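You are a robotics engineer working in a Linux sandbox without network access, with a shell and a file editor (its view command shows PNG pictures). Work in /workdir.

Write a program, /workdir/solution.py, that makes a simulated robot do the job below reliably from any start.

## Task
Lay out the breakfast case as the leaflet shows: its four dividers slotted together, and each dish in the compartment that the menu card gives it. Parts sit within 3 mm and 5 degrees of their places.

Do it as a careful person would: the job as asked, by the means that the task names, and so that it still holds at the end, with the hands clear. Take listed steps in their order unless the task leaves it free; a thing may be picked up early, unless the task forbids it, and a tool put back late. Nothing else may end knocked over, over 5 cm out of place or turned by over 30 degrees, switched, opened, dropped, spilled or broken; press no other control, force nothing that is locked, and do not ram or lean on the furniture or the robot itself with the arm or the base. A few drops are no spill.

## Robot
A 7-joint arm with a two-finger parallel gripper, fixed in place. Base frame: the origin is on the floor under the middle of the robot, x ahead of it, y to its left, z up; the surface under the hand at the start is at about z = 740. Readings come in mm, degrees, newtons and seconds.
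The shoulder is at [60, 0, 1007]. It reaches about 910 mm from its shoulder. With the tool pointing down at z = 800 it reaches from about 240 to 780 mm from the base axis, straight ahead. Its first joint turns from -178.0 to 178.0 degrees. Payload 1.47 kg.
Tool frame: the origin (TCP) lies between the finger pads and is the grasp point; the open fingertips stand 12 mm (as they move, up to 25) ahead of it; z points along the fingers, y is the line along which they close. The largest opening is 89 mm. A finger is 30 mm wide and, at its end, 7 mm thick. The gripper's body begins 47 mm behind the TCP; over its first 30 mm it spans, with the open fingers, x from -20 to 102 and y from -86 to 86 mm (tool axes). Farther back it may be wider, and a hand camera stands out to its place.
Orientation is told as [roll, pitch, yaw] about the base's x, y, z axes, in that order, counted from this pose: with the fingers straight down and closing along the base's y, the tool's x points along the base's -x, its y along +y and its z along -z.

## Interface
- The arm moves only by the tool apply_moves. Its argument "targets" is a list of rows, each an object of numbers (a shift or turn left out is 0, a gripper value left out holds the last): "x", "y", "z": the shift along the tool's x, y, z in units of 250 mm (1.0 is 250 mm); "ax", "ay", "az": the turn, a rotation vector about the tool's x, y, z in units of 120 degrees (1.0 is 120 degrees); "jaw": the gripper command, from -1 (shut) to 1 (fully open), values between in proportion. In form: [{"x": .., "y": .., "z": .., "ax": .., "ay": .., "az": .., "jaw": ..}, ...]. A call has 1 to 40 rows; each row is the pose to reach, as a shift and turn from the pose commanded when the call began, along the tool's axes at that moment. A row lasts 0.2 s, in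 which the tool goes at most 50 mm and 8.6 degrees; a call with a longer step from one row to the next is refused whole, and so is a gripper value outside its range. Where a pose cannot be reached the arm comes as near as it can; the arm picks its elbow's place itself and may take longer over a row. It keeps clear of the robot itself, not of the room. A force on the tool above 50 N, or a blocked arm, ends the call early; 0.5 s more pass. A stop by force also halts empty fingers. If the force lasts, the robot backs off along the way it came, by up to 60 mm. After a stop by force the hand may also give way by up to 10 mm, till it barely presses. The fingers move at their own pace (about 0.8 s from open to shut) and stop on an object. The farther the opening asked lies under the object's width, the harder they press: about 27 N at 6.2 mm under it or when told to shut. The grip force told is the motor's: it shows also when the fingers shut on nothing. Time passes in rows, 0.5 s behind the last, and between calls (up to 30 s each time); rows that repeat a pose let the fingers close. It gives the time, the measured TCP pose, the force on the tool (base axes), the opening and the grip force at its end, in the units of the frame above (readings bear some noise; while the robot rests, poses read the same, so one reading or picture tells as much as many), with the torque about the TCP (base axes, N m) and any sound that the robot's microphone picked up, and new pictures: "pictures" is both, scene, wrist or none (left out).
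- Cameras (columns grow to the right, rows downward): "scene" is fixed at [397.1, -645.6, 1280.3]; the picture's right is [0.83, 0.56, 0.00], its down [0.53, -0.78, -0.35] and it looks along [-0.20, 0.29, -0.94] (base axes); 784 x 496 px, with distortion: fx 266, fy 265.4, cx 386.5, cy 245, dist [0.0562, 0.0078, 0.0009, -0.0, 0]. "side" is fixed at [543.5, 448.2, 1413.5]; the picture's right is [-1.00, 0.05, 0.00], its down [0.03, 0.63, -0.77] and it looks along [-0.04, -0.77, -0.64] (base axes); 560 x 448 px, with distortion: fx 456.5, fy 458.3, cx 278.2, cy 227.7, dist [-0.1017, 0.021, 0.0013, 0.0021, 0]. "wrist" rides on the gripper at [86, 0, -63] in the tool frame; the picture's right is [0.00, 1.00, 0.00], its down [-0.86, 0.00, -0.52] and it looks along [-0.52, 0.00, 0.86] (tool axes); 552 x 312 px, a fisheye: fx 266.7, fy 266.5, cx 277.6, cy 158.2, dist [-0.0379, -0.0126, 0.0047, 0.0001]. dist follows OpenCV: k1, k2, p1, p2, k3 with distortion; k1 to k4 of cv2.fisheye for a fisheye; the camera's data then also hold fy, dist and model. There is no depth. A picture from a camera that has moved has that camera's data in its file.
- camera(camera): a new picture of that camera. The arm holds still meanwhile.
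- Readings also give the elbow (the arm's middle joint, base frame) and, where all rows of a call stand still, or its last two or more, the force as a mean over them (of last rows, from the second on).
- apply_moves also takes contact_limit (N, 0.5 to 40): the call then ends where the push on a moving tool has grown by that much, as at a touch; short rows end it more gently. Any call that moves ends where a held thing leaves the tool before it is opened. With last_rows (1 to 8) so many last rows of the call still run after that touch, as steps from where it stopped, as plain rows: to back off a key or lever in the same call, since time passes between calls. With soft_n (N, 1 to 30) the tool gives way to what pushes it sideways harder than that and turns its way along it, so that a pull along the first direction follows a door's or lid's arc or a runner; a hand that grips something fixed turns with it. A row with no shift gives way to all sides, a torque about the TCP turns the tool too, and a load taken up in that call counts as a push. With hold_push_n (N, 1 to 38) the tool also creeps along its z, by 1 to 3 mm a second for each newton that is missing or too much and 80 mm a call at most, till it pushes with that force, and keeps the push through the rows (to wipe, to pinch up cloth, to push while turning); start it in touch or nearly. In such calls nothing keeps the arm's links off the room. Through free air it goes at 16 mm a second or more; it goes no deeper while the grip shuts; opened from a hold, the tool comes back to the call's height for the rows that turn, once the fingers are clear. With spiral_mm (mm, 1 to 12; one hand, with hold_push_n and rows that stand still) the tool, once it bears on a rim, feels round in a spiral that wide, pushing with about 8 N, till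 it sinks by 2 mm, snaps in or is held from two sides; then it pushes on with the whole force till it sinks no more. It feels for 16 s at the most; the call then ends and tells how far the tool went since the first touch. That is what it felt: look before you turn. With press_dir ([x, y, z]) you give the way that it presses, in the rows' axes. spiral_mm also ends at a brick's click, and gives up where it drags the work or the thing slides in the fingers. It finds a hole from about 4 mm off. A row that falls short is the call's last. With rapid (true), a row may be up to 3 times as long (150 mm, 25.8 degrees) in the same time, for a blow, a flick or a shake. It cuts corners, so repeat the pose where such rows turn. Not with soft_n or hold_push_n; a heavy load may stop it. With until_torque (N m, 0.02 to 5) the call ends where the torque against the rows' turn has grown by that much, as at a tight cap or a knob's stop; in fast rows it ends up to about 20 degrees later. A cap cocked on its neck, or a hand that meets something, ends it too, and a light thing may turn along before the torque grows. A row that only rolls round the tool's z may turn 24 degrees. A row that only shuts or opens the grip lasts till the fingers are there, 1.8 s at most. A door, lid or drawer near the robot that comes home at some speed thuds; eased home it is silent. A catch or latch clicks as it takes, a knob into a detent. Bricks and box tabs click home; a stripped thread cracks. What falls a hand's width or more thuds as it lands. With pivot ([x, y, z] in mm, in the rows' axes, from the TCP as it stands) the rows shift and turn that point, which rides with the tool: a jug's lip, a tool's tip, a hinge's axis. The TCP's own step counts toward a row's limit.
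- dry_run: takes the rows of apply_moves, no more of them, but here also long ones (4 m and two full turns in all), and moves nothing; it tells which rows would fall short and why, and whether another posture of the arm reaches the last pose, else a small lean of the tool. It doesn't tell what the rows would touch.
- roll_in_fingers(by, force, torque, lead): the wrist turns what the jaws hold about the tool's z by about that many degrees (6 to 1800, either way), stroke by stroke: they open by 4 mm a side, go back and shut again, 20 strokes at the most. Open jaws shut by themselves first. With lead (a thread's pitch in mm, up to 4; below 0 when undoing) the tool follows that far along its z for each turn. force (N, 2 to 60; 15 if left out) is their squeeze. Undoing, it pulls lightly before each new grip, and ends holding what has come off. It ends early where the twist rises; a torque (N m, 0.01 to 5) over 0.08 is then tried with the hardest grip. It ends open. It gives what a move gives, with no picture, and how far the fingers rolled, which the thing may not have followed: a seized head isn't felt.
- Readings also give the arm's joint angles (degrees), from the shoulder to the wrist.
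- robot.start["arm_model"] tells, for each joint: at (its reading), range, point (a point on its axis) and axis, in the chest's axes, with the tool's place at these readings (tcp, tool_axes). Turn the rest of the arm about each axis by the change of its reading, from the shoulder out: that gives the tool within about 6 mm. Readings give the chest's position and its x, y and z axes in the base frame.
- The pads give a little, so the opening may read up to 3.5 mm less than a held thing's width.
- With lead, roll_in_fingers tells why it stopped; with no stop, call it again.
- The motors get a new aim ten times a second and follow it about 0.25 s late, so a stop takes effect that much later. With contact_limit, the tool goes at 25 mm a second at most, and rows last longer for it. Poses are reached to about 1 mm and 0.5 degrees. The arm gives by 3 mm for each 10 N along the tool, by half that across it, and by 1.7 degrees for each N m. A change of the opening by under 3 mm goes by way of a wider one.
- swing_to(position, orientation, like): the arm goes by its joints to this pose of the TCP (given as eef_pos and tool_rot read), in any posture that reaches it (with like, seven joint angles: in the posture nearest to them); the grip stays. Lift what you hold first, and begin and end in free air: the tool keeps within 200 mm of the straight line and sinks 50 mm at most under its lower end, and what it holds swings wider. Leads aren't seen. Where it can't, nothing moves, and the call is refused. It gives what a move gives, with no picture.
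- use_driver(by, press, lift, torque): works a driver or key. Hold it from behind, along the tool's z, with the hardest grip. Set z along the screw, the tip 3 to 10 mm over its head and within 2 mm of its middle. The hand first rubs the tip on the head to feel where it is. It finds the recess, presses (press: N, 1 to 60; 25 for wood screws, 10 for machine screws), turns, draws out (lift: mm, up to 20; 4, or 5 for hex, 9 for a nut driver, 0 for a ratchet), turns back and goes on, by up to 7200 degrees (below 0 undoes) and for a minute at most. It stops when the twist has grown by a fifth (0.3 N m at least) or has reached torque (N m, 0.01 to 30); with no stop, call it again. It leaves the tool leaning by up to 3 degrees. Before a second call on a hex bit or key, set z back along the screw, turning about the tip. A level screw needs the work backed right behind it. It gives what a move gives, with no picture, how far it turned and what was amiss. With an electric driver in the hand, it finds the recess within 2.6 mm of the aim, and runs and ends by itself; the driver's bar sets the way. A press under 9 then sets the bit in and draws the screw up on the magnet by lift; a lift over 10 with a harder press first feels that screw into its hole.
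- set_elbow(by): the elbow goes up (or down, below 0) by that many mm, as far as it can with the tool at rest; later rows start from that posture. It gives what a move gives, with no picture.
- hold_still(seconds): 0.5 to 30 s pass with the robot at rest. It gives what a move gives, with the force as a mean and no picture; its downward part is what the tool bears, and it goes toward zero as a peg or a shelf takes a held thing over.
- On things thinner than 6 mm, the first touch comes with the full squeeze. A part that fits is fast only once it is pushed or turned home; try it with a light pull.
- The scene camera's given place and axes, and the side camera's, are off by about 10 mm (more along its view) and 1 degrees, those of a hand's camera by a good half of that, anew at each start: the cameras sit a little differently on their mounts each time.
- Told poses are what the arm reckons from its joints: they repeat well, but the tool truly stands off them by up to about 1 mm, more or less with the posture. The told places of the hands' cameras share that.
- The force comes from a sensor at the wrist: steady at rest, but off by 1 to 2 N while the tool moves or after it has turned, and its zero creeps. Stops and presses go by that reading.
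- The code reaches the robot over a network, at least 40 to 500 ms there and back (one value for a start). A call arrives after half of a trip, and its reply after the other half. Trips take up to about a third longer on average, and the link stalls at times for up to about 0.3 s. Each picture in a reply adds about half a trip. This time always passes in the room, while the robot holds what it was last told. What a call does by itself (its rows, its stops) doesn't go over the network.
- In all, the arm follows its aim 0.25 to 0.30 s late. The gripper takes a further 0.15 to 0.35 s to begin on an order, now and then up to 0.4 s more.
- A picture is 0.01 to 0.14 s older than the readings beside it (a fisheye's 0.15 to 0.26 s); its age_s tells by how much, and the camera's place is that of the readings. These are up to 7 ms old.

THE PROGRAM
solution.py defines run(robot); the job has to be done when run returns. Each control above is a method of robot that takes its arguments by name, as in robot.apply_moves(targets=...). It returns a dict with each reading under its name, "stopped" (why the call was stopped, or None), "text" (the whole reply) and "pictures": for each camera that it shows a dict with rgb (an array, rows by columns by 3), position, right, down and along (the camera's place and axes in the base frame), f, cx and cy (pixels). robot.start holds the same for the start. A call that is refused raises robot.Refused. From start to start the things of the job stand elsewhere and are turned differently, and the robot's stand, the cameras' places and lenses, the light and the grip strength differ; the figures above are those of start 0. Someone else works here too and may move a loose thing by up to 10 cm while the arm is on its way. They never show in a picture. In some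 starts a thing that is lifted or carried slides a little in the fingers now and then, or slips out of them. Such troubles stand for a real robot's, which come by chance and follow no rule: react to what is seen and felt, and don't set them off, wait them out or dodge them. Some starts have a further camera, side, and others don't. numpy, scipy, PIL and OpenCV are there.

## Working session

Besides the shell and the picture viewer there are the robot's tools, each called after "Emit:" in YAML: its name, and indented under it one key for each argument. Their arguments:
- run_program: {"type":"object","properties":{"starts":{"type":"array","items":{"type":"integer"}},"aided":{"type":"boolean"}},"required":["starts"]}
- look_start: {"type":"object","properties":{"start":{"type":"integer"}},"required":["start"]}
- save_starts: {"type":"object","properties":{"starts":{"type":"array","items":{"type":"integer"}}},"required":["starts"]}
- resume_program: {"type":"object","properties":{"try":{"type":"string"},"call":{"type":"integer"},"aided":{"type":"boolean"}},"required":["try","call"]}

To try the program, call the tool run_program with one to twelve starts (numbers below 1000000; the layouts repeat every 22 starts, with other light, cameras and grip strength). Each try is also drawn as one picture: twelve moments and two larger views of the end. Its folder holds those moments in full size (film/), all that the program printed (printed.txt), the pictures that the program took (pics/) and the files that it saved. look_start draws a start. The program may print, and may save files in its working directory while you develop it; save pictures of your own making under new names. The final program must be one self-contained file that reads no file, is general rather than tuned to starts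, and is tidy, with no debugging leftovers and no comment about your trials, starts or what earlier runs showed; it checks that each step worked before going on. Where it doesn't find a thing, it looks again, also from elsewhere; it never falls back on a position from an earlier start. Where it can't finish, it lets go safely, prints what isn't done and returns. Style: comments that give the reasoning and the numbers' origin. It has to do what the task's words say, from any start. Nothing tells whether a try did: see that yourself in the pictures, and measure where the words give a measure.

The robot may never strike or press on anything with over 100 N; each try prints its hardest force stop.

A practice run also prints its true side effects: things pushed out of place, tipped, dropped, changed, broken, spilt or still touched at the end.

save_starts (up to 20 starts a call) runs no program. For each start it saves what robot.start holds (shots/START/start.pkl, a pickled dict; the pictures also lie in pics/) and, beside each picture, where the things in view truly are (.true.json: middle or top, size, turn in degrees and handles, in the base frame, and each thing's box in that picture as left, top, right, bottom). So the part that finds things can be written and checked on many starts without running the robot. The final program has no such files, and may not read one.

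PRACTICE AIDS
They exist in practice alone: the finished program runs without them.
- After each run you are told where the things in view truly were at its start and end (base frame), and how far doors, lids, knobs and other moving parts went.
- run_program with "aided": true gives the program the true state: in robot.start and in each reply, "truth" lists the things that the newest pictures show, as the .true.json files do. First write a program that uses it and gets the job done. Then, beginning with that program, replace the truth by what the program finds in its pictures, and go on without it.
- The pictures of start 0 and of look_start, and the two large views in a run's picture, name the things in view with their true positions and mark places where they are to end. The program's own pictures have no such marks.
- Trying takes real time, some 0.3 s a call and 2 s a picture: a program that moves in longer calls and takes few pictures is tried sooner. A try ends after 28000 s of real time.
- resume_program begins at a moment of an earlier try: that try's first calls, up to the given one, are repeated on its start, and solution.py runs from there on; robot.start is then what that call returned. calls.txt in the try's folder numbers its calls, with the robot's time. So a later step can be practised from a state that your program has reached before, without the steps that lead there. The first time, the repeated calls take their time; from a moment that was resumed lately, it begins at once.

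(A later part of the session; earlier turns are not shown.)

Emit:
run_program:
  starts: [258,259,260,261,262,263,264,265,266,267]

```text
start 258: the program ran to its end; ended at 565 s after 295 calls; force stops 0; side effects: none; picture: runs/042_start258/film.png
truly, at the start (base frame, mm): black lacquer breakfast case middle [538.0, -415.0, 755.0], turned -117.0 degrees; long red divider middle [644.0, -139.0, 761.0], turned -129.0 degrees; short black divider middle [725.0, -203.0, 761.0], turned -129.0 degrees; long red divider middle [685.0, -171.0, 761.0], turned -129.0 degrees; short black divider middle [766.0, -236.0, 761.0], turned -129.0 degrees; brown dish middle [374.0, -574.0, 762.0], turned -118.0 degrees; white dish middle [250.0, -406.0, 762.0], turned -6.0 degrees; teal dish middle [271.0, -551.0, 762.0], turned -135.0 degrees; yellow dish middle [271.0, -678.0, 762.0], turned -145.0 degrees; blue dish middle [429.0, -190.0, 762.0], turned 113.0 degrees; pink dish middle [353.0, -308.0, 762.0], turned 0.0 degrees; purple dish middle [205.0, -617.0, 762.0], turned -4.0 degrees; orange dish middle [423.0, -646.0, 762.0], turned -67.0 degrees; green dish middle [89.0, -551.0, 762.0], turned -43.0 degrees
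truly, at the end (base frame, mm): black lacquer breakfast case middle [538.0, -415.0, 755.0], turned -117.0 degrees; long red divider middle [567.0, -430.0, 761.0], turned 63.0 degrees; short black divider middle [522.0, -447.0, 761.0], turned 153.0 degrees; long red divider middle [509.0, -399.0, 761.0], turned 63.0 degrees; short black divider middle [554.0, -383.0, 761.0], turned 153.0 degrees; brown dish middle [513.0, -322.0, 770.0], turned -124.0 degrees; white dish middle [480.0, -385.0, 770.0], turned 72.0 degrees; teal dish middle [446.0, -449.0, 770.0], turned -105.0 degrees; yellow dish middle [570.0, -351.0, 770.0], turned -67.0 degrees; blue dish middle [539.0, -416.0, 770.0], turned 155.0 degrees; pink dish middle [505.0, -479.0, 770.0], turned 0.0 degrees; purple dish middle [629.0, -381.0, 770.0], turned 2.0 degrees; orange dish middle [596.0, -445.0, 770.0], turned -85.0 degrees; green dish middle [564.0, -509.0, 770.0], turned -7.0 degrees; divider holder middle [705.0, -187.0, 748.0], turned -129.0 degrees; leaflet middle [778.0, -561.0, 873.0], turned -139.0 degrees
teal dish: it slipped out of the fingers
The breakfast case is laid out.

start 259: the program ran to its end; ended at 599 s after 272 calls; force stops 0; side effects: none; picture: runs/042_start259/film.png
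truly, at the start (base frame, mm): black lacquer breakfast case middle [590.0, 270.0, 755.0], turned -90.0 degrees; long red divider middle [472.0, 506.0, 761.0], turned -62.0 degrees; short black divider middle [564.0, 555.0, 761.0], turned -62.0 degrees; long red divider middle [518.0, 531.0, 761.0], turned -62.0 degrees; short black divider middle [610.0, 579.0, 761.0], turned -62.0 degrees; brown dish middle [398.0, -133.0, 762.0], turned -60.0 degrees; white dish middle [712.0, 5.0, 762.0], turned -72.0 degrees; teal dish middle [521.0, 27.0, 762.0], turned -137.0 degrees; yellow dish middle [672.0, -151.0, 762.0], turned 75.0 degrees; blue dish middle [636.0, 86.0, 762.0], turned -163.0 degrees; pink dish middle [496.0, -96.0, 762.0], turned -77.0 degrees; purple dish middle [368.0, 77.0, 762.0], turned -15.0 degrees; orange dish middle [430.0, 294.0, 762.0], turned -126.0 degrees; green dish middle [590.0, -71.0, 762.0], turned 92.0 degrees
truly, at the end (base frame, mm): black lacquer breakfast case middle [590.0, 270.0, 755.0], turned -90.0 degrees; long red divider middle [623.0, 271.0, 761.0], turned -90.0 degrees; short black divider middle [589.0, 234.0, 761.0], turned 180.0 degrees; long red divider middle [557.0, 271.0, 761.0], turned -90.0 degrees; short black divider middle [590.0, 306.0, 761.0], turned 180.0 degrees; brown dish middle [524.0, 342.0, 770.0], turned -72.0 degrees; white dish middle [525.0, 270.0, 770.0], turned -36.0 degrees; teal dish middle [525.0, 198.0, 770.0], turned -119.0 degrees; yellow dish middle [590.0, 342.0, 770.0], turned 129.0 degrees; blue dish middle [590.0, 270.0, 770.0], turned 140.0 degrees; pink dish middle [591.0, 198.0, 770.0], turned -47.0 degrees; purple dish middle [656.0, 342.0, 770.0], turned 21.0 degrees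; orange dish middle [657.0, 270.0, 770.0], turned -114.0 degrees; green dish middle [656.0, 199.0, 770.0], turned 116.0 degrees; divider holder middle [541.0, 543.0, 748.0], turned -62.0 degrees; leaflet middle [839.0, 307.0, 873.0], turned -98.0 degrees
The breakfast case is laid out.

start 260: the program ran to its end; ended at 601 s after 319 calls; force stops 0; side effects: none; picture: runs/042_start260/film.png
truly, at the start (base frame, mm): black lacquer breakfast case middle [596.0, -385.0, 755.0], turned -135.0 degrees; long red divider middle [656.0, -58.0, 761.0], turned -151.0 degrees; short black divider middle [706.0, -150.0, 761.0], turned -151.0 degrees; long red divider middle [681.0, -104.0, 761.0], turned -151.0 degrees; short black divider middle [731.0, -195.0, 761.0], turned -151.0 degrees; brown dish middle [309.0, -279.0, 762.0], turned 156.0 degrees; white dish middle [405.0, -578.0, 762.0], turned 60.0 degrees; teal dish middle [404.0, -332.0, 762.0], turned -91.0 degrees; yellow dish middle [387.0, -709.0, 762.0], turned -136.0 degrees; blue dish middle [490.0, -242.0, 762.0], turned 4.0 degrees; pink dish middle [435.0, -494.0, 762.0], turned 146.0 degrees; purple dish middle [240.0, -543.0, 762.0], turned 166.0 degrees; orange dish middle [581.0, -635.0, 762.0], turned -24.0 degrees; green dish middle [296.0, -653.0, 762.0], turned -120.0 degrees
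truly, at the end (base frame, mm): black lacquer breakfast case middle [596.0, -385.0, 755.0], turned -135.0 degrees; long red divider middle [619.0, -409.0, 761.0], turned -135.0 degrees; short black divider middle [570.0, -411.0, 761.0], turned 135.0 degrees; long red divider middle [572.0, -362.0, 761.0], turned -135.0 degrees; short black divider middle [621.0, -360.0, 761.0], turned 135.0 degrees; brown dish middle [601.0, -288.0, 770.0], turned 120.0 degrees; white dish middle [550.0, -339.0, 770.0], turned 114.0 degrees; teal dish middle [499.0, -390.0, 770.0], turned -91.0 degrees; yellow dish middle [646.0, -335.0, 770.0], turned -76.0 degrees; blue dish middle [596.0, -385.0, 770.0], turned 149.0 degrees; pink dish middle [546.0, -437.0, 770.0], turned 158.0 degrees; purple dish middle [694.0, -381.0, 770.0], turned -122.0 degrees; orange dish middle [642.0, -432.0, 770.0], turned 24.0 degrees; green dish middle [592.0, -482.0, 770.0], turned -124.0 degrees; divider holder middle [693.0, -126.0, 748.0], turned -151.0 degrees; leaflet middle [862.0, -526.0, 873.0], turned -126.0 degrees
blue dish: it slipped out of the fingers
The breakfast case is laid out.

start 261: the program ran to its end; ended at 522 s after 268 calls; force stops 0; side effects: none; picture: runs/042_start261/film.png
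truly, at the start (base frame, mm): black lacquer breakfast case middle [541.0, 115.0, 755.0], turned -96.0 degrees; long red divider middle [470.0, 367.0, 761.0], turned -92.0 degrees; short black divider middle [574.0, 364.0, 761.0], turned -92.0 degrees; long red divider middle [522.0, 366.0, 761.0], turned -92.0 degrees; short black divider middle [626.0, 363.0, 761.0], turned -92.0 degrees; brown dish middle [651.0, -196.0, 762.0], turned 27.0 degrees; white dish middle [657.0, -365.0, 762.0], turned -117.0 degrees; teal dish middle [550.0, -94.0, 762.0], turned -43.0 degrees; yellow dish middle [657.0, -73.0, 762.0], turned -19.0 degrees; blue dish middle [709.0, 56.0, 762.0], turned 166.0 degrees; pink dish middle [516.0, -212.0, 762.0], turned 111.0 degrees; purple dish middle [509.0, -345.0, 762.0], turned -101.0 degrees; orange dish middle [378.0, 31.0, 762.0], turned -112.0 degrees; green dish middle [403.0, -137.0, 762.0], turned -132.0 degrees; divider holder middle [548.0, 365.0, 748.0], turned -92.0 degrees
truly, at the end (base frame, mm): black lacquer breakfast case middle [541.0, 115.0, 755.0], turned -96.0 degrees; long red divider middle [574.0, 113.0, 761.0], turned -96.0 degrees; short black divider middle [538.0, 80.0, 761.0], turned 174.0 degrees; long red divider middle [509.0, 119.0, 761.0], turned -96.0 degrees; short black divider middle [546.0, 152.0, 761.0], turned 174.0 degrees; brown dish middle [484.0, 194.0, 770.0], turned 75.0 degrees; white dish middle [476.0, 123.0, 770.0], turned -50.0 degrees; teal dish middle [469.0, 51.0, 770.0], turned -25.0 degrees; yellow dish middle [549.0, 187.0, 770.0], turned 23.0 degrees; blue dish middle [542.0, 115.0, 770.0], turned 118.0 degrees; pink dish middle [535.0, 44.0, 770.0], turned 141.0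 degrees; purple dish middle [615.0, 181.0, 770.0], turned -27.0 degrees; orange dish middle [607.0, 109.0, 770.0], turned -82.0 degrees; green dish middle [600.0, 37.0, 770.0], turned -101.0 degrees; divider holder middle [548.0, 365.0, 748.0], turned -92.0 degrees; leaflet middle [887.0, 122.0, 873.0], turned -92.0 degrees
The breakfast case is laid out.

start 262: the program ran to its end; ended at 645 s after 339 calls; force stops 0; side effects: none; picture: runs/042_start262/film.png
truly, at the start (base frame, mm): black lacquer breakfast case middle [628.0, 122.0, 755.0], turned -93.0 degrees; long red divider middle [558.0, 446.0, 761.0], turned -106.0 degrees; short black divider middle [658.0, 417.0, 761.0], turned -106.0 degrees; long red divider middle [608.0, 432.0, 761.0], turned -106.0 degrees; short black divider middle [708.0, 402.0, 761.0], turned -106.0 degrees; brown dish middle [662.0, -332.0, 762.0], turned 128.0 degrees; white dish middle [733.0, -64.0, 762.0], turned 151.0 degrees; teal dish middle [401.0, 147.0, 762.0], turned -8.0 degrees; yellow dish middle [703.0, -195.0, 762.0], turned -2.0 degrees; blue dish middle [437.0, 0.0, 762.0], turned -141.0 degrees; pink dish middle [418.0, -131.0, 762.0], turned 161.0 degrees; purple dish middle [526.0, -301.0, 762.0], turned -177.0 degrees; orange dish middle [624.0, -50.0, 762.0], turned -149.0 degrees; green dish middle [616.0, -241.0, 762.0], turned -16.0 degrees
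truly, at the end (base frame, mm): black lacquer breakfast case middle [628.0, 122.0, 755.0], turned -93.0 degrees; long red divider middle [661.0, 120.0, 761.0], turned -93.0 degrees; short black divider middle [627.0, 85.0, 761.0], turned 177.0 degrees; long red divider middle [595.0, 123.0, 761.0], turned -93.0 degrees; short black divider middle [630.0, 157.0, 761.0], turned 178.0 degrees; brown dish middle [566.0, 196.0, 770.0], turned -166.0 degrees; white dish middle [563.0, 124.0, 770.0], turned -162.0 degrees; teal dish middle [560.0, 53.0, 770.0], turned -18.0 degrees; yellow dish middle [632.0, 193.0, 770.0], turned -5.0 degrees; blue dish middle [629.0, 121.0, 770.0], turned 177.0 degrees; pink dish middle [626.0, 49.0, 770.0], turned -175.0 degrees; purple dish middle [698.0, 190.0, 770.0], turned -99.0 degrees; orange dish middle [695.0, 118.0, 770.0], turned -102.0 degrees; green dish middle [691.0, 46.0, 770.0], turned 14.0 degrees; leaflet middle [886.0, 193.0, 873.0], turned -90.0 degrees; divider holder middle [633.0, 424.0, 748.0], turned -106.0 degrees
yellow dish: it slipped out of the fingers
teal dish: it slipped out of the fingers
The breakfast case is laid out.

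start 263: the program ran to its end; ended at 448 s after 270 calls; force stops 0; side effects: none; picture: runs/042_start263/film.png
truly, at the start (base frame, mm): black lacquer breakfast case middle [438.0, 96.0, 755.0], turned 7.0 degrees; long red divider middle [444.0, 485.0, 761.0], turned -123.0 degrees; short black divider middle [530.0, 428.0, 761.0], turned -123.0 degrees; long red divider middle [487.0, 456.0, 761.0], turned -123.0 degrees; short black divider middle [574.0, 399.0, 761.0], turned -123.0 degrees; brown dish middle [459.0, -225.0, 762.0], turned 99.0 degrees; white dish middle [624.0, 75.0, 762.0], turned 63.0 degrees; teal dish middle [631.0, -49.0, 762.0], turned 5.0 degrees; yellow dish middle [721.0, -86.0, 762.0], turned -144.0 degrees; blue dish middle [627.0, 192.0, 762.0], turned -153.0 degrees; pink dish middle [352.0, -102.0, 762.0], turned 124.0 degrees; purple dish middle [582.0, -236.0, 762.0], turned -155.0 degrees; orange dish middle [733.0, 101.0, 762.0], turned 101.0 degrees; green dish middle [459.0, -90.0, 762.0], turned 138.0 degrees; divider holder middle [509.0, 442.0, 748.0], turned -123.0 degrees
truly, at the end (base frame, mm): black lacquer breakfast case middle [438.0, 96.0, 755.0], turned 7.0 degrees; long red divider middle [434.0, 129.0, 761.0], turned -173.0 degrees; short black divider middle [474.0, 100.0, 761.0], turned -82.0 degrees; long red divider middle [443.0, 63.0, 761.0], turned -173.0 degrees; short black divider middle [403.0, 91.0, 761.0], turned -83.0 degrees; brown dish middle [375.0, 22.0, 770.0], turned 88.0 degrees; white dish middle [447.0, 32.0, 770.0], turned 117.0 degrees; teal dish middle [518.0, 40.0, 770.0], turned -38.0 degrees; yellow dish middle [367.0, 89.0, 770.0], turned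 -85.0 degrees; blue dish middle [438.0, 96.0, 770.0], turned 147.0 degrees; pink dish middle [510.0, 106.0, 770.0], turned -163.0 degrees; purple dish middle [360.0, 153.0, 770.0], turned -109.0 degrees; orange dish middle [430.0, 161.0, 770.0], turned 117.0 degrees; green dish middle [501.0, 172.0, 770.0], turned 175.0 degrees; divider holder middle [509.0, 442.0, 748.0], turned -123.0 degrees
The breakfast case is laid out.

start 264: the program ran to its end; ended at 553 s after 310 calls; force stops 0; side effects: none; picture: runs/042_start264/film.png
truly, at the start (base frame, mm): black lacquer breakfast case middle [590.0, -328.0, 755.0], turned -135.0 degrees; long red divider middle [659.0, -31.0, 761.0], turned -147.0 degrees; short black divider middle [715.0, -118.0, 761.0], turned -147.0 degrees; long red divider middle [687.0, -75.0, 761.0], turned -147.0 degrees; short black divider middle [744.0, -162.0, 761.0], turned -147.0 degrees; brown dish middle [404.0, -551.0, 762.0], turned -64.0 degrees; white dish middle [507.0, -590.0, 762.0], turned -65.0 degrees; teal dish middle [335.0, -289.0, 762.0], turned -97.0 degrees; yellow dish middle [128.0, -558.0, 762.0], turned -108.0 degrees; blue dish middle [412.0, -415.0, 762.0], turned 42.0 degrees; pink dish middle [205.0, -382.0, 762.0], turned -84.0 degrees; purple dish middle [283.0, -444.0, 762.0], turned 142.0 degrees; orange dish middle [454.0, -190.0, 762.0], turned -150.0 degrees; green dish middle [253.0, -662.0, 762.0], turned 166.0 degrees
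truly, at the end (base frame, mm): black lacquer breakfast case middle [590.0, -328.0, 755.0], turned -135.0 degrees; long red divider middle [613.0, -351.0, 761.0], turned -135.0 degrees; short black divider middle [564.0, -354.0, 761.0], turned 135.0 degrees; long red divider middle [566.0, -304.0, 761.0], turned -134.0 degrees; short black divider middle [615.0, -302.0, 761.0], turned 135.0 degrees; brown dish middle [594.0, -230.0, 770.0], turned -14.0 degrees; white dish middle [543.0, -282.0, 770.0], turned -16.0 degrees; teal dish middle [493.0, -333.0, 770.0], turned -82.0 degrees; yellow dish middle [639.0, -277.0, 770.0], turned -108.0 degrees; blue dish middle [590.0, -328.0, 770.0], turned 80.0 degrees; pink dish middle [540.0, -380.0, 770.0], turned -48.0 degrees; purple dish middle [689.0, -323.0, 770.0], turned -152.0 degrees; orange dish middle [637.0, -374.0, 770.0], turned -126.0 degrees; green dish middle [586.0, -425.0, 770.0], turned -152.0 degrees; leaflet middle [775.0, -552.0, 873.0], turned -137.0 degrees; divider holder middle [701.0, -97.0, 748.0], turned -147.0 degrees
right short divider: it did not go into its slot
The breakfast case is laid out.

start 265: the program ran to its end; ended at 593 s after 300 calls; force stops 0; side effects: none; picture: runs/042_start265/film.png
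truly, at the start (base frame, mm): black lacquer breakfast case middle [527.0, 117.0, 755.0], turned -5.0 degrees; long red divider middle [400.0, 383.0, 761.0], turned -101.0 degrees; short black divider middle [502.0, 363.0, 761.0], turned -101.0 degrees; long red divider middle [451.0, 373.0, 761.0], turned -101.0 degrees; short black divider middle [553.0, 353.0, 761.0], turned -101.0 degrees; brown dish middle [586.0, -246.0, 762.0], turned -160.0 degrees; white dish middle [347.0, -167.0, 762.0], turned -30.0 degrees; teal dish middle [362.0, -19.0, 762.0], turned 84.0 degrees; yellow dish middle [695.0, -262.0, 762.0], turned 110.0 degrees; blue dish middle [482.0, -85.0, 762.0], turned -74.0 degrees; pink dish middle [708.0, -147.0, 762.0], turned -91.0 degrees; purple dish middle [497.0, -243.0, 762.0], turned 154.0 degrees; orange dish middle [707.0, -37.0, 762.0], turned 86.0 degrees; green dish middle [629.0, -128.0, 762.0], turned -160.0 degrees; divider holder middle [476.0, 368.0, 748.0], turned -101.0 degrees
truly, at the end (base frame, mm): black lacquer breakfast case middle [527.0, 117.0, 755.0], turned -5.0 degrees; long red divider middle [531.0, 149.0, 761.0], turned 174.0 degrees; short black divider middle [563.0, 113.0, 761.0], turned -96.0 degrees; long red divider middle [524.0, 84.0, 761.0], turned 175.0 degrees; short black divider middle [492.0, 119.0, 761.0], turned -96.0 degrees; brown dish middle [450.0, 58.0, 770.0], turned 20.0 degrees; white dish middle [522.0, 52.0, 770.0], turned 44.0 degrees; teal dish middle [593.0, 45.0, 770.0], turned 138.0 degrees; yellow dish middle [457.0, 124.0, 770.0], turned -178.0 degrees; blue dish middle [528.0, 117.0, 770.0], turned -15.0 degrees; pink dish middle [600.0, 111.0, 770.0], turned -31.0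 degrees; purple dish middle [463.0, 189.0, 770.0], turned -152.0 degrees; orange dish middle [534.0, 182.0, 770.0], turned 92.0 degrees; green dish middle [606.0, 175.0, 770.0], turned -130.0 degrees; divider holder middle [476.0, 368.0, 748.0], turned -101.0 degrees; leaflet middle [874.0, 173.0, 873.0], turned -95.0 degrees
The breakfast case is laid out.

start 266: the program ran to its end; ended at 472 s after 275 calls; force stops 0; side effects: none; picture: runs/042_start266/film.png
truly, at the start (base frame, mm): black lacquer breakfast case middle [508.0, 78.0, 755.0], turned -76.0 degrees; long red divider middle [527.0, 332.0, 761.0], turned -78.0 degrees; short black divider middle [629.0, 354.0, 761.0], turned -78.0 degrees; long red divider middle [578.0, 343.0, 761.0], turned -78.0 degrees; short black divider middle [680.0, 365.0, 761.0], turned -78.0 degrees; brown dish middle [323.0, -17.0, 762.0], turned -72.0 degrees; white dish middle [634.0, -417.0, 762.0], turned 171.0 degrees; teal dish middle [723.0, 68.0, 762.0], turned 6.0 degrees; yellow dish middle [395.0, -222.0, 762.0], turned -69.0 degrees; blue dish middle [709.0, 212.0, 762.0], turned 59.0 degrees; pink dish middle [525.0, -353.0, 762.0], turned 4.0 degrees; purple dish middle [531.0, -192.0, 762.0], turned 178.0 degrees; orange dish middle [626.0, -118.0, 762.0], turned 64.0 degrees; green dish middle [688.0, -19.0, 762.0], turned -100.0 degrees; divider holder middle [604.0, 348.0, 748.0], turned -78.0 degrees
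truly, at the end (base frame, mm): black lacquer breakfast case middle [508.0, 78.0, 755.0], turned -76.0 degrees; long red divider middle [540.0, 86.0, 761.0], turned 104.0 degrees; short black divider middle [517.0, 43.0, 761.0], turned -166.0 degrees; long red divider middle [476.0, 70.0, 761.0], turned 104.0 degrees; short black divider middle [500.0, 113.0, 761.0], turned -166.0 degrees; brown dish middle [427.0, 132.0, 770.0], turned -12.0 degrees; white dish middle [443.0, 61.0, 770.0], turned -98.0 degrees; teal dish middle [462.0, -8.0, 770.0], turned 0.0 degrees; yellow dish middle [490.0, 148.0, 770.0], turned -57.0 degrees; blue dish middle [509.0, 78.0, 770.0], turned 96.0 degrees; pink dish middle [526.0, 8.0, 770.0], turned 41.0 degrees; purple dish middle [555.0, 164.0, 770.0], turned -98.0 degrees; orange dish middle [572.0, 94.0, 770.0], turned 46.0 degrees; green dish middle [589.0, 24.0, 770.0], turned -100.0 degrees; divider holder middle [604.0, 348.0, 748.0], turned -78.0 degrees; menu card middle [799.0, -262.0, 834.0], turned -111.0 degrees
The breakfast case is laid out.

start 267: the program ran to its end; ended at 524 s after 270 calls; force stops 0; side effects: none; picture: runs/042_start267/film.png
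truly, at the start (base frame, mm): black lacquer breakfast case middle [626.0, 94.0, 755.0], turned -89.0 degrees; long red divider middle [516.0, 401.0, 761.0], turned -111.0 degrees; short black divider middle [613.0, 364.0, 761.0], turned -111.0 degrees; long red divider middle [564.0, 383.0, 761.0], turned -111.0 degrees; short black divider middle [661.0, 345.0, 761.0], turned -111.0 degrees; brown dish middle [596.0, -245.0, 762.0], turned 88.0 degrees; white dish middle [605.0, -372.0, 762.0], turned -89.0 degrees; teal dish middle [509.0, -73.0, 762.0], turned -87.0 degrees; yellow dish middle [668.0, -300.0, 762.0], turned -10.0 degrees; blue dish middle [366.0, 51.0, 762.0], turned 112.0 degrees; pink dish middle [311.0, -85.0, 762.0], turned 82.0 degrees; purple dish middle [387.0, -375.0, 762.0], turned 96.0 degrees; orange dish middle [687.0, -168.0, 762.0], turned 178.0 degrees; green dish middle [601.0, -144.0, 762.0], turned 147.0 degrees
truly, at the end (base frame, mm): black lacquer breakfast case middle [626.0, 94.0, 755.0], turned -89.0 degrees; long red divider middle [660.0, 94.0, 761.0], turned -89.0 degrees; short black divider middle [627.0, 58.0, 761.0], turned -179.0 degrees; long red divider middle [594.0, 93.0, 761.0], turned -89.0 degrees; short black divider middle [627.0, 130.0, 761.0], turned -179.0 degrees; brown dish middle [560.0, 165.0, 770.0], turned 155.0 degrees; white dish middle [560.0, 93.0, 770.0], turned -89.0 degrees; teal dish middle [562.0, 21.0, 770.0], turned -87.0 degrees; yellow dish middle [625.0, 166.0, 770.0], turned 56.0 degrees; blue dish middle [627.0, 94.0, 770.0], turned 142.0 degrees; pink dish middle [627.0, 22.0, 770.0], turned 100.0 degrees; purple dish middle [692.0, 168.0, 770.0], turned -168.0 degrees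; orange dish middle [693.0, 95.0, 770.0], turned -123.0 degrees; green dish middle [694.0, 22.0, 770.0], turned 159.0 degrees; leaflet middle [883.0, 98.0, 873.0], turned -85.0 degrees; divider holder middle [589.0, 373.0, 748.0], turned -111.0 degrees
The breakfast case is laid out.
```

```bash
cd /workdir; python3 - <<'E'
s=open('dev/m024.py').read()
a=s.index('D={'); b=s.index('}\n',a)+2
new='''D={
258:((538,-415,-117),[(567,-430,63),(522,-447,153),(509,-399,63),(554,-383,153)],[(513,-322),(480,-385),(446,-449),(570,-351),(539,-416),(505,-479),(629,-381),(596,-445),(564,-509)]),
259:((590,270,-90),[(623,271,-90),(589,234,180),(557,271,-90),(590,306,180)],[(524,342),(525,270),(525,198),(590,342),(590,270),(591,198),(656,342),(657,270),(656,199)]),
260:((596,-385,-135),[(619,-409,-135),(570,-411,135),(572,-362,-135),(621,-360,135)],[(601,-288),(550,-339),(499,-390),(646,-335),(596,-385),(546,-437),(694,-381),(642,-432),(592,-482)]),
261:((541,115,-96),[(574,113,-96),(538,80,174),(509,119,-96),(546,152,174)],[(484,194),(476,123),(469,51),(549,187),(542,115),(535,44),(615,181),(607,109),(600,37)]),
262:((628,122,-93),[(661,120,-93),(627,85,177),(595,123,-93),(630,157,178)],[(566,196),(563,124),(560,53),(632,193),(629,121),(626,49),(698,190),(695,118),(691,46)]),
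263:((438,96,7),[(434,129,-173),(474,100,-82),(443,63,-173),(403,91,-83)],[(375,22),(447,32),(518,40),(367,89),(438,96),(510,106),(360,153),(430,161),(501,172)]),
264:((590,-328,-135),[(613,-351,-135),(564,-354,135),(566,-304,-134),(615,-302,135)],[(594,-230),(543,-282),(493,-333),(639,-277),(590,-328),(540,-380),(689,-323),(637,-374),(586,-425)]),
265:((527,117,-5),[(531,149,174),(563,113,-96),(524,84,175),(492,119,-96)],[(450,58),(522,52),(593,45),(457,124),(528,117),(600,111),(463,189),(534,182),(606,175)]),
266:((508,78,-76),[(540,86,104),(517,43,-166),(476,70,104),(500,113,-166)],[(427,132),(443,61),(462,-8),(490,148),(509,78),(526,8),(555,164),(572,94),(589,24)]),
267:((626,94,-89),[(660,94,-89),(627,58,-179),(594,93,-89),(627,130,-179)],[(560,165),(560,93),(562,21),(625,166),(627,94),(627,22),(692,168),(693,95),(694,22)]),
}
'''
open('dev/m042.py','w').write(s[:a]+new+s[b:])
E
python3 dev/m042.py; cmp solution.py runs/042_start267/solution.py && echo same; python3 dev/lint.py; head -5 runs/042_start262/calls.txt | cut -c1-200; grep -il "thud\|sound" runs/04[12]*/calls.txt; grep -nEi "start [0-9]|trial|earlier run|debug|TODO" solution.py
```

```text
258 layout 16 case yaw -117 as given | dividers max 1.1 mm 0 deg | dishes max 1.6 mm
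259 layout 17 case yaw -90 as given | dividers max 1.0 mm 0 deg | dishes max 1.0 mm
260 layout 18 case yaw -135 as given | dividers max 0.8 mm 0 deg | dishes max 1.4 mm
261 layout 19 case yaw -96 as given | dividers max 1.7 mm 0 deg | dishes max 1.6 mm
262 layout 20 case yaw -93 as given | dividers max 1.4 mm 1 deg | dishes max 2.1 mm
263 layout 21 case yaw 7 as given | dividers max 1.0 mm 1 deg | dishes max 1.8 mm
264 layout 0 case yaw -135 as given | dividers max 0.9 mm 1 deg | dishes max 1.9 mm
265 layout 1 case yaw -5 as given | dividers max 1.4 mm 1 deg | dishes max 2.1 mm
266 layout 2 case yaw -76 as given | dividers max 0.7 mm 0 deg | dishes max 1.4 mm
267 layout 3 case yaw -89 as given | dividers max 1.6 mm 0 deg | dishes max 1.5 mm
same
1 2.3 s swing_to
2 3.4 s apply_moves
3 6.4 s swing_to
4 7.2 s apply_moves
5 8.9 s swing_to
```

View /workdir/runs/042_start262/film.png

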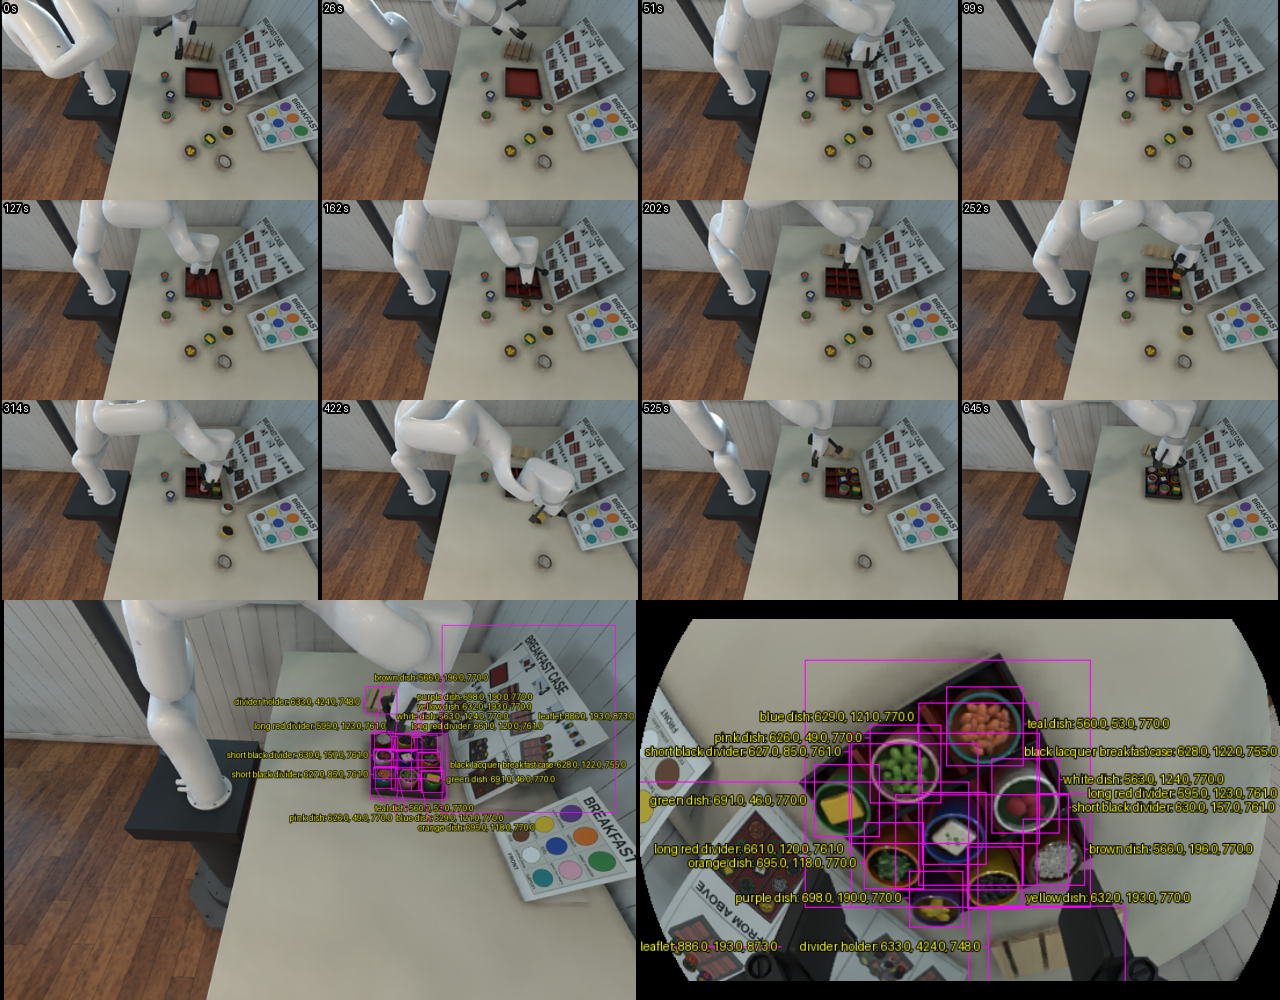

